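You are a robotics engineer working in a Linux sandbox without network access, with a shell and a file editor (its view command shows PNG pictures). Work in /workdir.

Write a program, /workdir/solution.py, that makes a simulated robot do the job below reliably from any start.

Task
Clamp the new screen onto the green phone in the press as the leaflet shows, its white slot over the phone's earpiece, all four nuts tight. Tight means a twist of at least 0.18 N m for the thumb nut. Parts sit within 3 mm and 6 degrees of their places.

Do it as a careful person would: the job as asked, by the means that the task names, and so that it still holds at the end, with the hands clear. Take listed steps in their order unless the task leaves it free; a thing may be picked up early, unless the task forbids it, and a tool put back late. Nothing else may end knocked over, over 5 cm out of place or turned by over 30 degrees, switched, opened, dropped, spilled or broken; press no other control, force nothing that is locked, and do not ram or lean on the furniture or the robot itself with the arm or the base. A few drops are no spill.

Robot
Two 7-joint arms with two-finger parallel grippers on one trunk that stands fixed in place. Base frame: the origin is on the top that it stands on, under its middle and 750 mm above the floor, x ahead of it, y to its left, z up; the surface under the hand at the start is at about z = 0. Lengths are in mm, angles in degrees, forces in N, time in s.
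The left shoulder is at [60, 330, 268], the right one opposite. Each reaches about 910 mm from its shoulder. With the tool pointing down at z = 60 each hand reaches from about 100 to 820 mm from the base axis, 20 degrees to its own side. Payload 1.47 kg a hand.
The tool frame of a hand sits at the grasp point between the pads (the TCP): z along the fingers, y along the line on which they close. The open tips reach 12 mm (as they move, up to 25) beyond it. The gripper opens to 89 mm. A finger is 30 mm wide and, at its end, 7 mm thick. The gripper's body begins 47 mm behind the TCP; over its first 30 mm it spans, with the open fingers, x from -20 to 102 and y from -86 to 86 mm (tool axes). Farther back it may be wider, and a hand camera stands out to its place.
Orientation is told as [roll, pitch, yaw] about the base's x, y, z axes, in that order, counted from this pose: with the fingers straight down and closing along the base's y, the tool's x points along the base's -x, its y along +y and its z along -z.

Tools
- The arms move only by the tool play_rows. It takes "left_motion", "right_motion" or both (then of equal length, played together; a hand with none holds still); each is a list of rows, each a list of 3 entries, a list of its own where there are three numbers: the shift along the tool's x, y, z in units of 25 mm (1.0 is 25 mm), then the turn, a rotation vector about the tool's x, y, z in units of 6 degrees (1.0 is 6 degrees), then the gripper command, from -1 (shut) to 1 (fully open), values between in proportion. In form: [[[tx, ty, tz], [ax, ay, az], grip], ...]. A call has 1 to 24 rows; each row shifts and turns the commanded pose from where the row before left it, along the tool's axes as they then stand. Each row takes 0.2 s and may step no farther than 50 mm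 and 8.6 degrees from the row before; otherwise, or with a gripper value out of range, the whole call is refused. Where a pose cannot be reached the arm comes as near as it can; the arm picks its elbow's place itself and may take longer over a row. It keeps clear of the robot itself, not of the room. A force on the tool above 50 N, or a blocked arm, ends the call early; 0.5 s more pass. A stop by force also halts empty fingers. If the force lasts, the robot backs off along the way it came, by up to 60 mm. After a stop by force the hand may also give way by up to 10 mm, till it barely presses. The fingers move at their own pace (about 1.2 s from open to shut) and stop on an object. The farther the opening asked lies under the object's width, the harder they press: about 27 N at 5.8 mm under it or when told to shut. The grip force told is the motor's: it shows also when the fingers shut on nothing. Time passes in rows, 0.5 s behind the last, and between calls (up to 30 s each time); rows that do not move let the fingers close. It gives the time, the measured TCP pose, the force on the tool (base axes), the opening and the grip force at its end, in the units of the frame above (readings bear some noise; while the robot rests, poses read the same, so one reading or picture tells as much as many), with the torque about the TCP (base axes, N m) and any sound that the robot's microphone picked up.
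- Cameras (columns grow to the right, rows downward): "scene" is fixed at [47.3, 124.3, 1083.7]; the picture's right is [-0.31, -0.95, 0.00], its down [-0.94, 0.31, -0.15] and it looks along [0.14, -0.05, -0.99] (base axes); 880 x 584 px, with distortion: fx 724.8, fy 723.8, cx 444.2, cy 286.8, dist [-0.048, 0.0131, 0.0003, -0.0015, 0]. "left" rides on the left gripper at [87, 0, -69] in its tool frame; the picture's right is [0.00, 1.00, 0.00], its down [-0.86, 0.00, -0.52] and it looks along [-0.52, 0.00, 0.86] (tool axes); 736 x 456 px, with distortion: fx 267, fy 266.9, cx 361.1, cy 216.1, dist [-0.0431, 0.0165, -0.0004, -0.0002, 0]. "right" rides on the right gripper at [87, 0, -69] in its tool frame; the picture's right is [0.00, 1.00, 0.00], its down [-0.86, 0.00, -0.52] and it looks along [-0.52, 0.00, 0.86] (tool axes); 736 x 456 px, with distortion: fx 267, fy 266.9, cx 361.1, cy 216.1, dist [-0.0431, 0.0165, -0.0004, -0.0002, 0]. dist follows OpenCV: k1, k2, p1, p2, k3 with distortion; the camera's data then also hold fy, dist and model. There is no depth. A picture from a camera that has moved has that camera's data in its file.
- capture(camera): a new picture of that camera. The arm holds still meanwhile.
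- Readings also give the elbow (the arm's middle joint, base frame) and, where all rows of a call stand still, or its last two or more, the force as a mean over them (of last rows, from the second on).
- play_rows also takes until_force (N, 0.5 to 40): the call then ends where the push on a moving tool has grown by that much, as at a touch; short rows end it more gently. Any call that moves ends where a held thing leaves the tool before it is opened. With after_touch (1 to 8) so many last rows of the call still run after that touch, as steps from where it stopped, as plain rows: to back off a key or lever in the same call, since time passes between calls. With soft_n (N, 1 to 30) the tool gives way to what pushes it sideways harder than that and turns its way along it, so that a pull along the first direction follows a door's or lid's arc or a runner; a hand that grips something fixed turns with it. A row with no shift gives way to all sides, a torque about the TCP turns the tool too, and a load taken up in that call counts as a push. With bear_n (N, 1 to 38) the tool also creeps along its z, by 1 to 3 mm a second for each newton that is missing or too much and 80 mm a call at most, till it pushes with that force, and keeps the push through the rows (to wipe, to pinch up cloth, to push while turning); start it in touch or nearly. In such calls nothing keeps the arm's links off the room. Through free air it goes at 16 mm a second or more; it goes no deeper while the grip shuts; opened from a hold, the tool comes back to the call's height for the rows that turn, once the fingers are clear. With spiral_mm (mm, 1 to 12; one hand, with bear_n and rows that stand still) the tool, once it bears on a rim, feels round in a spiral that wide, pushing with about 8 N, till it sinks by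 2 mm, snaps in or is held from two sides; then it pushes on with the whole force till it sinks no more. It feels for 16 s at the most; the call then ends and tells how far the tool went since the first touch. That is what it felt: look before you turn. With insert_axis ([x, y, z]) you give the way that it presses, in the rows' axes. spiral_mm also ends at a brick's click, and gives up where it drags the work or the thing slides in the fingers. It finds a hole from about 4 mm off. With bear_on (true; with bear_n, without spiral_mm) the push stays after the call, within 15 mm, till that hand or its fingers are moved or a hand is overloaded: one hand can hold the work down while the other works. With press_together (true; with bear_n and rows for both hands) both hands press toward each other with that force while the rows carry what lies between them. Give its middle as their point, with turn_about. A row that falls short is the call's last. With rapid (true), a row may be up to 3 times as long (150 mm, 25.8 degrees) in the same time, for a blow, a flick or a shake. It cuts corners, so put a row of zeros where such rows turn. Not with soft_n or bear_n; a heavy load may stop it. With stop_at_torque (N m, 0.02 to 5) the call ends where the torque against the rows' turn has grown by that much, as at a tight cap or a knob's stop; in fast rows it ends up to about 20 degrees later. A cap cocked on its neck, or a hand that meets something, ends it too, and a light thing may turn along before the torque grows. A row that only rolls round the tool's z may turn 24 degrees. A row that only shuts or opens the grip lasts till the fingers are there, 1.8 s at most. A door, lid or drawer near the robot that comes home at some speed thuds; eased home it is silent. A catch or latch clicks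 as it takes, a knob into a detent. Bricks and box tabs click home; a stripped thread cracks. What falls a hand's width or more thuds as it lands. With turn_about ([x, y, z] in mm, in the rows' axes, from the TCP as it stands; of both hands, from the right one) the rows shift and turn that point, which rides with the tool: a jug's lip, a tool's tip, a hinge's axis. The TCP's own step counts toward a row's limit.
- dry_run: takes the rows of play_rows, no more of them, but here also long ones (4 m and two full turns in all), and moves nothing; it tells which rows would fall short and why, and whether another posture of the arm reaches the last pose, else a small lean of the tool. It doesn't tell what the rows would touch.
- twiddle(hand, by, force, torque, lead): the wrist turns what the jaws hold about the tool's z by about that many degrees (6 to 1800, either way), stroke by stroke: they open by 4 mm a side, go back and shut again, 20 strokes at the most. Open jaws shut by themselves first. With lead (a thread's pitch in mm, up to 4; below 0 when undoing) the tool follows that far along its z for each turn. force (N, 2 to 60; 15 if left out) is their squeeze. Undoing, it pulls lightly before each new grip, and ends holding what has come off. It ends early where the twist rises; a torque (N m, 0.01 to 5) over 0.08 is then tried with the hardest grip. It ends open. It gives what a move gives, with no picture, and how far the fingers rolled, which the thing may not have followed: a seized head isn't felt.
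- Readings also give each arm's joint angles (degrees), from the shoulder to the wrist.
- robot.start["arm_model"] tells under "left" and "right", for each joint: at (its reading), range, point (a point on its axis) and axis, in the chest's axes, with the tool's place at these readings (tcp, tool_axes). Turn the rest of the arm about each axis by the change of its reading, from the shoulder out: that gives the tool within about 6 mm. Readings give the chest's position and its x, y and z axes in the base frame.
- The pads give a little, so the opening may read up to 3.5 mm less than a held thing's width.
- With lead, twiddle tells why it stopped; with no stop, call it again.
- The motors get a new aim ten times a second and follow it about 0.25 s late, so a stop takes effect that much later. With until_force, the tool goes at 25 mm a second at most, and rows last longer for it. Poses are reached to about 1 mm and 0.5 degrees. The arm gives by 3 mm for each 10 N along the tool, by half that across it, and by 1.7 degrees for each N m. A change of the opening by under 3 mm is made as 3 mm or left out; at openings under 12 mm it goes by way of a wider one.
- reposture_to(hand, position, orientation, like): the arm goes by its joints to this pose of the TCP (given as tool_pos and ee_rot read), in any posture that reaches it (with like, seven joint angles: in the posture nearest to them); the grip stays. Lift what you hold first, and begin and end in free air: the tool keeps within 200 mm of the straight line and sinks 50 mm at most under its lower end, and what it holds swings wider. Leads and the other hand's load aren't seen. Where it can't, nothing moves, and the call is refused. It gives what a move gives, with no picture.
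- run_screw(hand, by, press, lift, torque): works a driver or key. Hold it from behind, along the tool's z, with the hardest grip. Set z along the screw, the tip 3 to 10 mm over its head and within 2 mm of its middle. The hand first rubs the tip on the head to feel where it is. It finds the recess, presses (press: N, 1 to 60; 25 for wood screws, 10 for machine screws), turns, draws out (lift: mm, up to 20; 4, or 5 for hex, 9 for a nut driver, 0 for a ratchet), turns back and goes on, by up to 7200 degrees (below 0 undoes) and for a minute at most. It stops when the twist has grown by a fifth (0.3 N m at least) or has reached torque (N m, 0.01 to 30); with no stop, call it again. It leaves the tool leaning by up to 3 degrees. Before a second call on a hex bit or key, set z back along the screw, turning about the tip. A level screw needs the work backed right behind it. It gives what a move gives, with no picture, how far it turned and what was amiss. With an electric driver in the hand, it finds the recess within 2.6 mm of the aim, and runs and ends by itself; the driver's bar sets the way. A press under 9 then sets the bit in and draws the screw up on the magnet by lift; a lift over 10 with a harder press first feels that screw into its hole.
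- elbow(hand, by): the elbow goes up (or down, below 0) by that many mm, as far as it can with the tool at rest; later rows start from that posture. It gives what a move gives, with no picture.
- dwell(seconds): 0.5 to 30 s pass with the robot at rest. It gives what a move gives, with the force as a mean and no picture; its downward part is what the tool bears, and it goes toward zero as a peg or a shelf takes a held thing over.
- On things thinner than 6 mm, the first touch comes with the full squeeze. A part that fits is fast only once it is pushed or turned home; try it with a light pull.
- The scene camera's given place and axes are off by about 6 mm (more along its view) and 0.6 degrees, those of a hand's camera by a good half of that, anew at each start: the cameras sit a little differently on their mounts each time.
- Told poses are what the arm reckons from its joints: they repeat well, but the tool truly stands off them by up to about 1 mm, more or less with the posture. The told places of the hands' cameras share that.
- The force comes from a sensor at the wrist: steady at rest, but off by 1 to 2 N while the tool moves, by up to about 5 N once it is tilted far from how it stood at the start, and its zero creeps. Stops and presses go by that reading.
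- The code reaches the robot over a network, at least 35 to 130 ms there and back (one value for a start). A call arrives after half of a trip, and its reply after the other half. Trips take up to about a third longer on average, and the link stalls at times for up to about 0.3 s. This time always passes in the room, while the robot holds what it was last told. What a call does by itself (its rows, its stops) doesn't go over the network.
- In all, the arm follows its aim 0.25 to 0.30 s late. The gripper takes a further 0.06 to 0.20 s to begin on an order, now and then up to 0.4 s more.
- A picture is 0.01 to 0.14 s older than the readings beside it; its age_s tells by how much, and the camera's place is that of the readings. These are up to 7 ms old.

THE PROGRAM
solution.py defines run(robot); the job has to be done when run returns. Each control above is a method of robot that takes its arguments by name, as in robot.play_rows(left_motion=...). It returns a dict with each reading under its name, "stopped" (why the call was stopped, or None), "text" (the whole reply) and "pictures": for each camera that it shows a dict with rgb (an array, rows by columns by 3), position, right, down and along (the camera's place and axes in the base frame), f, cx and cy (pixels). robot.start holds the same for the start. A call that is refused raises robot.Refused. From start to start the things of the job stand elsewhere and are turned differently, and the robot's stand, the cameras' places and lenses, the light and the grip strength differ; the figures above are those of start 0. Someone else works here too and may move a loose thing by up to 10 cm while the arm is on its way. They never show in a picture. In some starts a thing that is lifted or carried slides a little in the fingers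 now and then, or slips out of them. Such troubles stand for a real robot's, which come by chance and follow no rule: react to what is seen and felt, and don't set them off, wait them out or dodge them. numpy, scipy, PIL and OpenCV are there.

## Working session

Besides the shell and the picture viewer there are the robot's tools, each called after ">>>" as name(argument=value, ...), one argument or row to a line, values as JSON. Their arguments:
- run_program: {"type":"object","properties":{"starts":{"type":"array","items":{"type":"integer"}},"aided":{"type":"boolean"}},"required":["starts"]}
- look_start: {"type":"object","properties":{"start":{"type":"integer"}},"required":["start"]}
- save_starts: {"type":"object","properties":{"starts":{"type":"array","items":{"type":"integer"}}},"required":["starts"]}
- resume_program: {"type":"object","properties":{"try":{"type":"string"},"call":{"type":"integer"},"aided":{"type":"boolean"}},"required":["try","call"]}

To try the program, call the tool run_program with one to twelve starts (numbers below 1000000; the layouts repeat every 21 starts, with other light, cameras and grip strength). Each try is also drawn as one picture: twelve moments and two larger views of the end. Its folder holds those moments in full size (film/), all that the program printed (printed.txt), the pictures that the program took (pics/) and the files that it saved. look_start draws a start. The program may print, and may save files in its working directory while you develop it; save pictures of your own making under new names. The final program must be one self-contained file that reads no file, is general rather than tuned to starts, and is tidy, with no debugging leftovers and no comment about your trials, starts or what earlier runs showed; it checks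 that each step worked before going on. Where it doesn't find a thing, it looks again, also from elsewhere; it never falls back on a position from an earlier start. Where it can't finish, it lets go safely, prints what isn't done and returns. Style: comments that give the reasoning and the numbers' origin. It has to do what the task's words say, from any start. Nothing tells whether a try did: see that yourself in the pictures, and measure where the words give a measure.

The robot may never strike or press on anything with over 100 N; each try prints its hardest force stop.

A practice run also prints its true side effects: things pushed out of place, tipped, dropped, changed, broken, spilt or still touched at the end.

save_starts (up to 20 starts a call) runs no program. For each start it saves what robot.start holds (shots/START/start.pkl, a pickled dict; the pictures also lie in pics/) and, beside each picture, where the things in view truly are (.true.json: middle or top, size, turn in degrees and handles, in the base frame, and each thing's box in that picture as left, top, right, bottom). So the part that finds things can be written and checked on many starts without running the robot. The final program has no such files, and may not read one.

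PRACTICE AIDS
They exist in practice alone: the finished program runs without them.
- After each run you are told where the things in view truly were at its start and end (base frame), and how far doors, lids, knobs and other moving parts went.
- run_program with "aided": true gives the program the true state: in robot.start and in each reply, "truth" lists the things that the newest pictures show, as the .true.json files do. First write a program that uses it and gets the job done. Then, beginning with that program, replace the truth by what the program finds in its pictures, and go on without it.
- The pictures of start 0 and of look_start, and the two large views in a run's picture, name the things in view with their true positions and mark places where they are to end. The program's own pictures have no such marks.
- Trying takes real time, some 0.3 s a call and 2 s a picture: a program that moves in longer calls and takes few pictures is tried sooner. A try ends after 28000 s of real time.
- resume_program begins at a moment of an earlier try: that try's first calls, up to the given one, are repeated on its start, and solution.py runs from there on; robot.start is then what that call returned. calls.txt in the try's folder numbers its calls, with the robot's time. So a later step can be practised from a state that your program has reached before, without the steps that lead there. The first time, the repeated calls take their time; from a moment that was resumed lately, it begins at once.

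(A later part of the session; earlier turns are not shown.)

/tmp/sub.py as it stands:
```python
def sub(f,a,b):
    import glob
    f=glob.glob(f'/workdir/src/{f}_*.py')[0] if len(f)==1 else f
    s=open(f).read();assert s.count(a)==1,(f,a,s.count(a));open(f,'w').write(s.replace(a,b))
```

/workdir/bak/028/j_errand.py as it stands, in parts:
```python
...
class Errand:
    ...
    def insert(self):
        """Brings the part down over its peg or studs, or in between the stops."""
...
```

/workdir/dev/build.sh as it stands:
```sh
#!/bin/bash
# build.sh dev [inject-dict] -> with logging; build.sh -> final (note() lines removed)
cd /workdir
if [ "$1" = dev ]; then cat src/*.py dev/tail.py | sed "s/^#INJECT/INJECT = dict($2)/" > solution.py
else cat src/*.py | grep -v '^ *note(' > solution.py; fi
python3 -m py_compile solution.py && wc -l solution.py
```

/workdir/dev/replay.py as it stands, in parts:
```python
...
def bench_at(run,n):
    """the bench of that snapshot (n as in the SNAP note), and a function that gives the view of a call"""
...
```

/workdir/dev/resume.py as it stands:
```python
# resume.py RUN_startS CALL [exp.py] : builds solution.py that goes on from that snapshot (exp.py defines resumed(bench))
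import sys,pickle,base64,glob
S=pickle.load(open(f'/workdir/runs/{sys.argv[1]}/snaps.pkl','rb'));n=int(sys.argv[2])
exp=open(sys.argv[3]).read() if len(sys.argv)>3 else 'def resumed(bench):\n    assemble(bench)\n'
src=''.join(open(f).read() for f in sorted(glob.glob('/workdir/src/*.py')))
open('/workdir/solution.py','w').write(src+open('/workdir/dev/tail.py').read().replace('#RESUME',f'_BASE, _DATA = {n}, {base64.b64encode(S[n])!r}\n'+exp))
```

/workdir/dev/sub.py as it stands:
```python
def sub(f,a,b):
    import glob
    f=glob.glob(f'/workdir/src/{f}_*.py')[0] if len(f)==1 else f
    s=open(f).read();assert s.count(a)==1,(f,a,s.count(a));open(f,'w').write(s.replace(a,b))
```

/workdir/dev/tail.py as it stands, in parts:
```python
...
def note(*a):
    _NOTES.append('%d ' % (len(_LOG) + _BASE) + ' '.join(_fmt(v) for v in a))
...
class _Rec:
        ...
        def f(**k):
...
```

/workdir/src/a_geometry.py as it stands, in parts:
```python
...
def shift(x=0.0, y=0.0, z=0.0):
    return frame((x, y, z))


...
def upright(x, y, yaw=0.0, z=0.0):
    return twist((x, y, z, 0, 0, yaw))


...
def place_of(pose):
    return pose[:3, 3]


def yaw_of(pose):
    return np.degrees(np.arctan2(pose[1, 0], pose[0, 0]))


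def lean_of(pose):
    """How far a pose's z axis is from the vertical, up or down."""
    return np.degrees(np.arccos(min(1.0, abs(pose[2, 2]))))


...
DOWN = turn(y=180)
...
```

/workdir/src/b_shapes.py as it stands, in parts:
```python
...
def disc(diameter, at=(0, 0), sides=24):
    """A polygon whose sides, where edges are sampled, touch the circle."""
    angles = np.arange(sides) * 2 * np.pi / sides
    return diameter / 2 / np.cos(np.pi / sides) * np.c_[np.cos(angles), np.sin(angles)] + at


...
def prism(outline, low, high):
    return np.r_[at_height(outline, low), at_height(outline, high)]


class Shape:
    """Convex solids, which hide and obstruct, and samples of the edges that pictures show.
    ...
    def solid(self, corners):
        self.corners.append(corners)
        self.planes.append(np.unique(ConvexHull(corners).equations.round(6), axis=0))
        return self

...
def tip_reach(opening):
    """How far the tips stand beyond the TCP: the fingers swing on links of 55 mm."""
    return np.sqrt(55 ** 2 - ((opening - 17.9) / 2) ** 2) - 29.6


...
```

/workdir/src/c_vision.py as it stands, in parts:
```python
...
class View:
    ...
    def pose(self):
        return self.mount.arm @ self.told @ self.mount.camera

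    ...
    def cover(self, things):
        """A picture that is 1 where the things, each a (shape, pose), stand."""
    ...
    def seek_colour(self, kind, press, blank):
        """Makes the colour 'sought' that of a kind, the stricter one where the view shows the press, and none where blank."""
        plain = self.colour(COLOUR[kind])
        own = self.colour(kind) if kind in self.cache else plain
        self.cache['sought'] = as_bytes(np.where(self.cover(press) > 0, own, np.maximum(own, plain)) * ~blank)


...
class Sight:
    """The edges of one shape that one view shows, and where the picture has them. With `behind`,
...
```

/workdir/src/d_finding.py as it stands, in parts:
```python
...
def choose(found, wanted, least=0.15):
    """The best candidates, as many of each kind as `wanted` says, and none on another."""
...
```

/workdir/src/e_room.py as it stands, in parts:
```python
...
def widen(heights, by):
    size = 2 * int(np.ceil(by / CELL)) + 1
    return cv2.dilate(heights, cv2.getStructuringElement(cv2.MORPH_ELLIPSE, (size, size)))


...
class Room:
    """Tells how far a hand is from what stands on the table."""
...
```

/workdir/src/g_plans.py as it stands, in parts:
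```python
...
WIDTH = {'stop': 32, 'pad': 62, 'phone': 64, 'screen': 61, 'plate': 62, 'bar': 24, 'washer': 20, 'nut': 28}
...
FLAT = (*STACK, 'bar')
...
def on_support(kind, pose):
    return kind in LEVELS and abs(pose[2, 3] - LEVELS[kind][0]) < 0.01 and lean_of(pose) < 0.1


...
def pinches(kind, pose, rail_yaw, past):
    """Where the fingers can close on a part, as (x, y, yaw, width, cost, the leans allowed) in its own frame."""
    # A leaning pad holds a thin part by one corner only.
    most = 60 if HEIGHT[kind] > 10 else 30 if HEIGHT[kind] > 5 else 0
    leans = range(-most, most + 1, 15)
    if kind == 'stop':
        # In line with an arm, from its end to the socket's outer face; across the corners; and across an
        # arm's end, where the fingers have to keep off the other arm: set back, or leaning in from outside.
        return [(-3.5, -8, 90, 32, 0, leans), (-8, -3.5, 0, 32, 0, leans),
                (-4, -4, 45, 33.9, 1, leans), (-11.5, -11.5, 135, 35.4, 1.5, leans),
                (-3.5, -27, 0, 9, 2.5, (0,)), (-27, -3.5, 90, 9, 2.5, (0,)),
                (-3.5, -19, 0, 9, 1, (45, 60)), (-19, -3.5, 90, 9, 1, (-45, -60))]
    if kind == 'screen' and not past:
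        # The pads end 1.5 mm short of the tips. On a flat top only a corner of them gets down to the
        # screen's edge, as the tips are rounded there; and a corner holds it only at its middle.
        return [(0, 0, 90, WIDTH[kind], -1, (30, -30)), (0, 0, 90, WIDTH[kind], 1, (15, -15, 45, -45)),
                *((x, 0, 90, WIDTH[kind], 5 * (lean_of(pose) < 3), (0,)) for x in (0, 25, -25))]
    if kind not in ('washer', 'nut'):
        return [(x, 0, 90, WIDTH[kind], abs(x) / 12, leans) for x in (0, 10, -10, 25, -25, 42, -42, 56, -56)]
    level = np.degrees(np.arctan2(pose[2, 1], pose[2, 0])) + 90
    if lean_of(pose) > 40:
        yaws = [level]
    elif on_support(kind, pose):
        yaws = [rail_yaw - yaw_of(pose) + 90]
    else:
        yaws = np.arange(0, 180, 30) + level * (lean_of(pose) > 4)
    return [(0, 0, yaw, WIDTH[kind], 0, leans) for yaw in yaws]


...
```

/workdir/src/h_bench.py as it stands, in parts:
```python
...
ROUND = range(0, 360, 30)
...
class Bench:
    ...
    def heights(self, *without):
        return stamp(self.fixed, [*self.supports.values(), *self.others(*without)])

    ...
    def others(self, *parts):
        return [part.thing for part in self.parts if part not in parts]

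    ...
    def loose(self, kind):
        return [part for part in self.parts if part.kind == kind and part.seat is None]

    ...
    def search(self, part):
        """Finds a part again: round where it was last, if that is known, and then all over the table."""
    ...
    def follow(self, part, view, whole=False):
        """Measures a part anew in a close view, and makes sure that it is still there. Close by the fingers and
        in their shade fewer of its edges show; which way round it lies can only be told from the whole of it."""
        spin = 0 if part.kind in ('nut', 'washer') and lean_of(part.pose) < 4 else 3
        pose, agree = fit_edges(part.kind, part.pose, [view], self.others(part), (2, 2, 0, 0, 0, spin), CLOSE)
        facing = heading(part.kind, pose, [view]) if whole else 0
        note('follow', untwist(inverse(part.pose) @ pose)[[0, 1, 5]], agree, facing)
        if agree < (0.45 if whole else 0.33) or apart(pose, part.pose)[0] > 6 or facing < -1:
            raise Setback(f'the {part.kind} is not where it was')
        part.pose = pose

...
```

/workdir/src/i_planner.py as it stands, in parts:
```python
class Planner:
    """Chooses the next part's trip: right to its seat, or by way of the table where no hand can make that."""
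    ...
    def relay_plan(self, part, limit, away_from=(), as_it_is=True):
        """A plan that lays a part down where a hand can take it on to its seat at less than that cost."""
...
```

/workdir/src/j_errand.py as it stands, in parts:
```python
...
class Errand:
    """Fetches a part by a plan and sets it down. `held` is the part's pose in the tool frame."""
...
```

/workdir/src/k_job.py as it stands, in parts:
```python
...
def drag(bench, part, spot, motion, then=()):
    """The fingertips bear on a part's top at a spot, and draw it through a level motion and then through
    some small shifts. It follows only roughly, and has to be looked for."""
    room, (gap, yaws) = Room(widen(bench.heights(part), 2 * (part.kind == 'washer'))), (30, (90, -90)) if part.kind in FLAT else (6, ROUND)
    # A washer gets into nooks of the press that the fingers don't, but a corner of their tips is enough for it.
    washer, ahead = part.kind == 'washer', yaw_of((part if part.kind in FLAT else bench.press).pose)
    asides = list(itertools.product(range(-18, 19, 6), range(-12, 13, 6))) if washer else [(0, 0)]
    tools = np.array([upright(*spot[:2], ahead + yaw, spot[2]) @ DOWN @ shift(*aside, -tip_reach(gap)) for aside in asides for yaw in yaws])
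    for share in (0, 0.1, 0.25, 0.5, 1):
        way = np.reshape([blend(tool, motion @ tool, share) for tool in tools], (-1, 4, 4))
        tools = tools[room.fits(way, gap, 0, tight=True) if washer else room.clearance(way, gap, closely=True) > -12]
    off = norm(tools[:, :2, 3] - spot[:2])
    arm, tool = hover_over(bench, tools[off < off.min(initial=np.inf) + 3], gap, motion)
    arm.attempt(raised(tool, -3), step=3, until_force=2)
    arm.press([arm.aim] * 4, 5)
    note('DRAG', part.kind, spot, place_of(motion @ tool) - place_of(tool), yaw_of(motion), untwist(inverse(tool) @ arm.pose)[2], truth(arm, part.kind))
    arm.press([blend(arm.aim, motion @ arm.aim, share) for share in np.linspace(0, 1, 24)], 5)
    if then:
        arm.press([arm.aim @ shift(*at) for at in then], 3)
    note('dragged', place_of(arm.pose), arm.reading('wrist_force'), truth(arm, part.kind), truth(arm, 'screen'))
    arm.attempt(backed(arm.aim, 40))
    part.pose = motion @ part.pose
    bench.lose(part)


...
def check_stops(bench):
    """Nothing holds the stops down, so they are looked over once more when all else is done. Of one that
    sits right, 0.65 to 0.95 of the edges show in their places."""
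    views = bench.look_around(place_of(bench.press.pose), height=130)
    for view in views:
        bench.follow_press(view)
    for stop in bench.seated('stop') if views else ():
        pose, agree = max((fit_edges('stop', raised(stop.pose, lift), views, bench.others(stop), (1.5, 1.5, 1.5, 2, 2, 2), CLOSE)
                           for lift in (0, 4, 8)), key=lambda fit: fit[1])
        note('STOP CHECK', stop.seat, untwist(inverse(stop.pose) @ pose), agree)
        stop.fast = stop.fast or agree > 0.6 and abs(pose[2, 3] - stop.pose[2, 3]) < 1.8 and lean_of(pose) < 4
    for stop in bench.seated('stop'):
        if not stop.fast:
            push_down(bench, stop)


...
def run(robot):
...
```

```bash
cd /workdir; export OMP_NUM_THREADS=1; python3 - <<'EOF'
import sys
sys.path.insert(0,'dev')
from sub import sub
sub('h','''        spin = 0 if part.kind in ('nut', 'washer') and lean_of(part.pose) < 4 else 3
''','''        # With the hand down beside the press, a bar may be in the camera's way; the last measure then stands.
        if not whole and Sight(view, *part.thing, self.others(part)).share < 0.35:
            return
        spin = 0 if part.kind in ('nut', 'washer') and lean_of(part.pose) < 4 else 3
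''')
sub('g','''    return [(0, 0, yaw, WIDTH[kind], 0, leans) for yaw in yaws]
''','''    # Close by an arm's foot only a leaning hand gets there at all, so that is a washer's last resort.
    return ([(0, 0, yaw, WIDTH[kind], 0, leans) for yaw in yaws]
            + [(0, 0, yaw, WIDTH[kind], 6, (15, -15)) for yaw in yaws if kind == 'washer'])
''')
sub('k','''    room, (gap, yaws) = Room(widen(bench.heights(part), 2 * (part.kind == 'washer'))), (30, (90, -90)) if part.kind in FLAT else (6, ROUND)
    # A washer gets into nooks of the press that the fingers don't, but a corner of their tips is enough for it.
    washer, ahead = part.kind == 'washer', yaw_of((part if part.kind in FLAT else bench.press).pose)
    asides = list(itertools.product(range(-18, 19, 6), range(-12, 13, 6))) if washer else [(0, 0)]
    tools = np.array([upright(*spot[:2], ahead + yaw, spot[2]) @ DOWN @ shift(*aside, -tip_reach(gap)) for aside in asides for yaw in yaws])
''','''    gap, yaws, guide = (30, (90, -90), part) if part.kind in FLAT else (6, ROUND, bench.press)
    # A washer gets into nooks of the press that the fingers don't, but a corner of their tips is enough for it.
    washer = part.kind == 'washer'
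    asides = itertools.product(range(-18, 19, 6), range(-12, 13, 6)) if washer else [(0, 0)]
    tools = np.array([upright(*spot[:2], yaw_of(guide.pose) + yaw, spot[2]) @ DOWN @ shift(*aside, -tip_reach(gap))
                      for aside in asides for yaw in yaws])
    room = Room(widen(bench.heights(part), 2 * washer))
''')
sub('h','''        for view in views:
            # The plate is as white as a washer.
            view.seek_colour(kind, [part.thing for part in self.parts if part is self.press or part.seat is not None],
                             cv2.dilate(view.cover(plates), np.ones((5, 5))) > cv2.erode(view.cover(bars), np.ones((5, 5))))
''','''        built = [part.thing for part in self.parts if part is self.press or part.seat is not None]
        for view in views:
            # The plate is as white as a washer, so what shows of it between the bars is left blank.
            blank = cv2.dilate(view.cover(plates), np.ones((5, 5))) > cv2.erode(view.cover(bars), np.ones((5, 5)))
            view.seek_colour(kind, built, blank)
''')
EOF
awk '{ if (length($0)>135) print FILENAME": "FNR": "length($0)}' src/*.py | grep -v xx | head -40; cat dev/tail.py; cat dev/e69.py
cd dev; cat > t89.py <<'EOF'
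from replay import *
import time
b,view,R=bench_at('062_start369',609)
part=b.lost[0];b.parts.append(part);t=time.time()
pl=Planner(b).choose('washer')
print(pl and (pl.arm.side,pl.cost,pl.seat,place_of(pl.goal),lean_of(part.pose@pl.grasp.onset)),time.time()-t)
EOF
python3 t89.py
```

```text
src/d_finding.py: 158: 136
src/e_room.py: 21: 141
src/e_room.py: 117: 141
src/h_bench.py: 183: 139
src/h_bench.py: 241: 161
src/h_bench.py: 262: 173
src/i_planner.py: 44: 146
src/j_errand.py: 113: 150
src/j_errand.py: 166: 138
src/k_job.py: 50: 152
src/k_job.py: 139: 175
src/k_job.py: 152: 141
src/k_job.py: 251: 195


# ---- development only: logging ----
import pickle as _pickle, time as _time, traceback as _tb
_LOG = []
def _fmt(v):
    if isinstance(v, (np.ndarray, list, tuple)):
        return '[' + ' '.join(_fmt(x) for x in v) + ']'
    if isinstance(v, (float, np.floating)):
        return ('%.2f' if abs(v) < 1 else '%.1f' if abs(v) < 20 else '%.0f') % v
    return str(v)[:110]
_NOTES = []
def note(*a):
    _NOTES.append('%d ' % (len(_LOG) + _BASE) + ' '.join(_fmt(v) for v in a))
def truth(arm, name, near=None):
    ts = [t for t in arm.readings.get('truth', []) if (' ' + name) in t['name'] or name == t['name']]
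    if near is not None: ts = sorted(ts, key=lambda t: norm(np.array(t['centre']) - near))[:1]
    return [(t['centre'], t.get('tilt'), t['foot_top_z'][0]) for t in ts]
def trace():
    _NOTES.append(_tb.format_exc()); return ''

def _strip(r):
    r = dict(r)
    if r.get('pictures'):
        r['pictures'] = {c: {k: v for k, v in p.items() if k != 'rgb'} for c, p in r['pictures'].items()}
    return r
class _Rec:
    def __init__(s, robot):
        s._r, s.start, s.Refused = robot, robot.start, robot.Refused
    def __getattr__(s, name):
        def f(**k):
            try:
                r = getattr(s._r, name)(**k)
            except s.Refused as e:
                _LOG.append((name, k, str(e))); note('REFUSED', name, e); raise
            _LOG.append((name, k, _strip(r)))
            if r.get('sound') or 'sound' in r['text']: note('SOUND', r.get('sound'))
            if r.get('stopped') and 'changed by as much' not in r['stopped']: note('STOP', name, r['stopped'][15:] if r['stopped'].startswith('stopped in row') else r['stopped'])
            return r
        return f
_SNAPS = {}
def snap(b):
    n = sum(not isinstance(l[2], str) for l in _LOG) + _BASE
    _SNAPS[n] = _pickle.dumps(dict(
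        readings=_strip(b.arms[0].readings), fixed=__import__('zlib').compress(b.fixed.astype(np.float16).tobytes()), rail_yaw=b.rail_yaw, foreign=__import__('zlib').compress(b.foreign.astype(np.float16).tobytes()),
        parts=[dict(vars(p)) for p in b.parts], lost=[dict(vars(p)) for p in b.lost], supports={k: (v[0].corners, v[1]) for k, v in b.supports.items()},
        arms=[dict(mount=dict(vars(a.mount)), skew=a.skew, asked=a.asked, aim=a.aim, parked=a.parked) for a in b.arms]))
    return n
def unsnap(robot, data):
    d = _pickle.loads(data)
    robot.start = {**d['readings'], **{k: v for k, v in robot.start.items() if k != 'pictures'}}
    b = Bench(robot)
    b.fixed = np.frombuffer(__import__('zlib').decompress(d['fixed']), np.float16).astype(np.float32).reshape(-1,b.fixed.shape[1]);b.fixed=np.pad(b.fixed,((0,len(CELLS)-len(b.fixed)),(0,0)),constant_values=1000);b.foreign=np.frombuffer(__import__('zlib').decompress(d['foreign']),np.float16).astype(np.float32).reshape(b.fixed.shape) if 'foreign' in d else np.where(b.fixed>=1,np.minimum(b.fixed,TALL),0)*(b.own_body==0)
    b.rail_yaw = d['rail_yaw']
    for v in d['parts']:
        b.parts.append(Part(v['kind'], v['pose'])); vars(b.parts[-1]).update(v)
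    for v in d.get('lost', ()):
        b.lost.append(Part(v['kind'], v['pose'])); vars(b.lost[-1]).update(v)
    b.press = b.loose('press')[0]
    for k, (cs, pose) in d['supports'].items():
        b.supports[k] = (functools.reduce(Shape.solid, cs, Shape()), pose)
    for a, v in zip(b.arms, d['arms']):
        vars(a.mount).update(v.pop('mount')); vars(a).update(v)
    return b
_BASE, _DATA = 0, None
def assemble(bench):
    global Bench
    keep, Bench = Bench, lambda robot: bench
    _run(None)
#RESUME
_run = run
def run(robot):
    t = _time.process_time()
    try:
        _run(_Rec(robot)) if _DATA is None else resumed(unsnap(_Rec(robot), __import__('base64').b64decode(_DATA)))
    except Exception:
        _NOTES.append(_tb.format_exc()); print('CRASH', _tb.format_exc()[-150:])
    finally:
        if type(robot).__name__ != 'Replay':
            _pickle.dump((_strip(robot.start), _LOG), open('rec.pkl', 'wb'))
            _pickle.dump(_SNAPS, open('snaps.pkl', 'wb'))
            open('notes.txt', 'w').write('\n'.join(_NOTES) + '\ncpu %.0f\n' % (_time.process_time() - t))

# ---- fault injection: INJECT = {kind: chance that a part's first carry drops it}
INJECT = {}
#INJECT
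if INJECT:
    _carry, _rng, _dropped = Errand.carry, [None], collections.Counter()
    def _faulty(self):
        if _rng[0] is None: _rng[0] = np.random.default_rng(int(abs(self.part.pose[0, 3] * 1e6 + self.arm.readings['time_s'] * 1e3)) % 2**31)
        if (self.plan.seat is not None or 'late' not in INJECT) and _rng[0].random() < INJECT.get(self.kind, 0) and _dropped[id(self.part)] < INJECT.get('most', 1):
            _dropped[id(self.part)] += 1
            arm = self.arm; rows = arm.rows(self.way, 30.0, 8.0); k = int(_rng[0].integers(max(1, len(rows) + 1 - INJECT.get('late', 99)), len(rows) + 1))
            rows = rows[:k + 3] + [[[0, 0, 0], [0, 0, 0], 0]] * 2
            for j, row in enumerate(rows): row[2] = 2 * (self.width + 3 if j >= k - 1 else arm.asked) / OPEN - 1
            arm.play(rows); arm.aim = arm.pose; arm.play(arm.rows([arm.aim], 1, 1))
            note('DROP', self.kind, k, len(rows), place_of(arm.pose), truth(arm, self.kind, place_of(arm.pose)))
            self.check_grip()
        _carry(self)
    Errand.carry = _faulty
    if 'upto' in INJECT:
        _undone = Job.undone
        Job.undone = lambda self: (u for u in _undone(self) if list(SEATS).index(u[0]) <= INJECT['upto'])
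    if 'doubt' in INJECT:
        _check = check_stops
        def check_stops(bench):
            _check(bench)
            if not _dropped['doubt']:
                _dropped['doubt'] = 1
                push_down(bench, bench.seated('stop')[len(_LOG) % 4])
import sys
sys.path.insert(0,'dev')
from sub import sub
sub('d', '''def candidates(kinds, views, box=TABLE, others=(), step=2.0):
    """All places in the box that look like one of these kinds, as (grade, kind, pose), best first."""
    names = {COLOUR[kind] for kind in kinds}
    top = top_view(views, names | {'wood'}, box, step, 9.0)
    found = []
    for name in names:
        for _, x, y, yaw in spots(top[name], top['wood'], box, step, SIZES[name])[:12 if len(SIZES[name]) == 1 else 6]:
''', '''def candidates(kinds, views, step=2.0):
    """All places on the table that look like one of these kinds, as (grade, kind, pose), best first."""
    names = {COLOUR[kind] for kind in kinds}
    top = top_view(views, names | {'wood'}, TABLE, step, 9.0)
    found = []
    for name in names:
        for _, x, y, yaw in spots(top[name], top['wood'], TABLE, step, SIZES[name])[:12 if len(SIZES[name]) == 1 else 6]:
''')
sub('d', "pose, grade = fit_lying(kind, upright(x, y, yaw, level), views, others, True)", "pose, grade = fit_lying(kind, upright(x, y, yaw, level), views)")
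sub('d', '''def fit_lying(kind, pose, views, others=(), any_yaw=False):''', '''def fit_lying(kind, pose, views):''')
sub('d', "outlines = [Silhouette(view, kind, COLOUR[kind], pose, others) for view in views]", "outlines = [Silhouette(view, kind, COLOUR[kind], pose) for view in views]")
sub('d', '''    middle = shift(-5, -5) if kind == 'stop' else np.eye(4)
    seeds = [pose]
    if any_yaw and kind == 'stop':
        seeds = sorted((pose @ turn(z=yaw) @ inverse(middle) for yaw in range(0, 360, 20)), key=merit)[-4:]
''', '''    seeds = [pose]
    if kind == 'stop':
        # Its colour gives only the middle of its area, which lies 5 mm along each arm from the socket.
        seeds = sorted((pose @ turn(z=yaw) @ shift(5, 5) for yaw in range(0, 360, 20)), key=merit)[-4:]
''')
sub('d', '''        pose, edges = fit_facing(kind, pose, views, others)
    else:''', '''        pose, edges = fit_facing(kind, pose, views)
    else:''')
sub('d', '''def choose(found, wanted, standing=(), least=0.15):
    """The best candidates, as many of each kind as `wanted` says, and none on another or on a standing thing."""''',
'''def choose(found, wanted, least=0.15):
    """The best candidates, as many of each kind as `wanted` says, and none on another."""''')
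sub('d', '''[*standing, *((SHAPES[k], p) for k, p in chosen)], above''', '''[(SHAPES[k], p) for k, p in chosen], above''')
('left', np.float64(8.0844566844845), None, array([ 302., -184.,    0.]), np.float64(15.000000000000043)) 0.8682289123535156
```

```bash
cd /workdir; grep SNAP runs/062_start369/notes.txt | head -3; cat > dev/e70.py <<'EOF'
def resumed(bench):
    global pinches
    planner = Planner(bench); _p = pinches
    def only_leaning(kind, pose, rail_yaw, past):
        found = _p(kind, pose, rail_yaw, past)
        return found if on_support(kind, pose) else [f for f in found if f[4] == 6]
    pinches = only_leaning
    part = bench.loose('washer')[0]
    for k in range(6):
        try:
            if bench.lost:
                part = bench.lost.pop(); bench.search(part)
            plan = planner.relay_plan(part, np.inf, [(Shape().solid(prism(disc(60), 0, 1)), part.pose)])
            note('PLAN', plan.arm.side, place_of(part.pose), place_of(plan.goal), lean_of(part.pose @ plan.grasp.onset), plan.cost)
            Errand(planner, plan).run()
        except Setback as e:
            note('SETBACK', e)
EOF
python3 dev/resume.py 062_start369 $(grep SNAP runs/062_start369/notes.txt | sed -n 2p | cut -d' ' -f3) dev/e70.py
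```

```text
0 SNAP 0
44 SNAP 44
71 SNAP 71
```

>>> resume_program(
  try="062_start369",
  call=44,
)

```text
start 369: the program ran to its end; ended at 265 s after 112 calls; force stops 0; side effects: none; picture: runs/063_start369/film.png
truly, at the start (base frame, mm): press base middle [148.0, -111.0, 32.0], turned 175.0 degrees; corner stop middle [142.0, 21.0, 10.0], turned -75.0 degrees; corner stop middle [242.0, -351.0, 10.0], turned -24.0 degrees; corner stop middle [184.0, -262.0, 10.0], turned -96.0 degrees; corner stop middle [202.0, 6.0, 10.0], turned -114.0 degrees; silicone pad middle [464.0, -210.0, 3.0], turned -93.0 degrees; screenless phone middle [198.0, 213.0, 4.0], turned -85.0 degrees; new screen middle [354.0, 180.0, 13.0], turned -90.0 degrees; press plate middle [452.0, 125.0, 5.0], turned -76.0 degrees; clamp bar middle [351.0, -162.0, 6.0], turned -91.0 degrees; clamp bar middle [424.0, -96.0, 6.0], turned -106.0 degrees; thick washer middle [242.0, -297.0, 12.0], turned -90.0 degrees; thick washer middle [292.0, -297.0, 12.0], turned -90.0 degrees; thick washer middle [342.0, -297.0, 12.0], turned -90.0 degrees; thick washer middle [392.0, -297.0, 12.0], turned -90.0 degrees; thumb nut middle [389.0, -410.0, 8.0], turned 159.0 degrees
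truly, at the end (base frame, mm): press base middle [148.0, -111.0, 32.0], turned 175.0 degrees; corner stop middle [142.0, 21.0, 10.0], turned -75.0 degrees; corner stop middle [242.0, -351.0, 10.0], turned -24.0 degrees; corner stop middle [184.0, -262.0, 10.0], turned -96.0 degrees; corner stop middle [202.0, 6.0, 10.0], turned -114.0 degrees; silicone pad middle [464.0, -210.0, 3.0], turned -93.0 degrees; screenless phone middle [198.0, 213.0, 4.0], turned -85.0 degrees; new screen middle [354.0, 180.0, 13.0], turned -90.0 degrees; press plate middle [452.0, 125.0, 5.0], turned -76.0 degrees; clamp bar middle [351.0, -162.0, 6.0], turned -91.0 degrees; clamp bar middle [424.0, -96.0, 6.0], turned -106.0 degrees; thick washer middle [242.0, -297.0, 12.0], turned -90.0 degrees; thick washer middle [277.0, -109.0, 2.0], turned -61.0 degrees; thick washer middle [342.0, -297.0, 12.0], turned -90.0 degrees; thick washer middle [392.0, -297.0, 12.0], turned -90.0 degrees; thumb nut middle [389.0, -410.0, 8.0], turned 159.0 degrees
```

```bash
cd /workdir; cat runs/063_start369/notes.txt | cut -c1-120
```

```text
44 PLAN left [292 -297 10.0] [312 -208 2.2] 0.00 0.91
53 follow [-0.28 -0.05 0.00] 0.85 0.00
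56 follow [-0.04 -0.21 0.00] 0.85 0
58 grip -0.10 [-0.10 0.00 0.10]
60 down [-0.38 0.33 -0.70] [-0.10 -0.30 0.60] True
63 follow [-0.96 0.40 -0.00] 0.91 0.00
63 PLAN right [312 -207 0.00] [276 -120 0.00] 15.0 8.2
74 follow [0.24 0.35 -0.00] 0.93 0.00
77 follow [0.13 -0.06 -0.00] 0.93 0
81 grip -0.10 [0.20 0.80 5.4]
83 down [-0.16 0.43 -0.54] [0.30 0.30 0.70] True
86 follow [-0.60 0.03 0.00] 0.93 0.00
86 PLAN right [275 -120 0.00] [246 -22 0.00] 15.0 9.2
91 follow [0.10 -0.06 0.00] 0.87 0.00
94 follow [0.29 0.03 0.00] 0.85 0
98 grip -0.10 [1.1 -0.10 5.3]
100 down [0.27 1.1 -1.0] [0.20 -0.10 0.70] True
103 follow [-0.12 1.7 0.00] 0.88 0.00
103 PLAN right [245 -23 0.00] [278 -110 0.00] 15.0 9.1
108 follow [-0.09 0.10 0.00] 0.90 0.00
111 follow [-0.41 -0.17 0.00] 0.87 0
115 grip -0.10 [-1.5 -2.1 9.4]
117 down [-0.61 0.10 -1.1] [0.50 0.40 0.80] True
120 follow [0.19 0.25 0.00] 0.88 0.00
120 PLAN right [278 -110 0.00] [264 -28 0.00] 15.0 8.0
125 follow [-0.31 -0.47 0.00] 0.94 0.00
128 follow [0.46 0.11 0.00] 0.96 0
132 grip -0.10 [-1.6 -0.80 8.6]
135 down [1.0 -0.00 -0.78] [0.10 0.40 0.40] True
138 follow [0.65 0.15 -0.00] 0.93 0.00
138 PLAN right [264 -28 0.00] [278 -110 0.00] 15.0 8.0
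143 follow [-0.14 0.01 -0.00] 0.94 0.00
146 follow [-0.18 0.63 -0.00] 0.83 0
150 grip -0.10 [-0.80 -1.2 5.9]
153 down [-0.13 0.16 -1.3] [0.40 -0.30 0.90] True
156 follow [-0.37 -0.29 0.00] 0.93 0.00
cpu 5
```

```bash
cd /workdir; cp -r src bak/064; dev/build.sh dev "stop=0.12,pad=0.15,phone=0.15,screen=0.15,plate=0.15,bar=0.15,washer=0.15,nut=0.2"
```

```text
2798 solution.py
```

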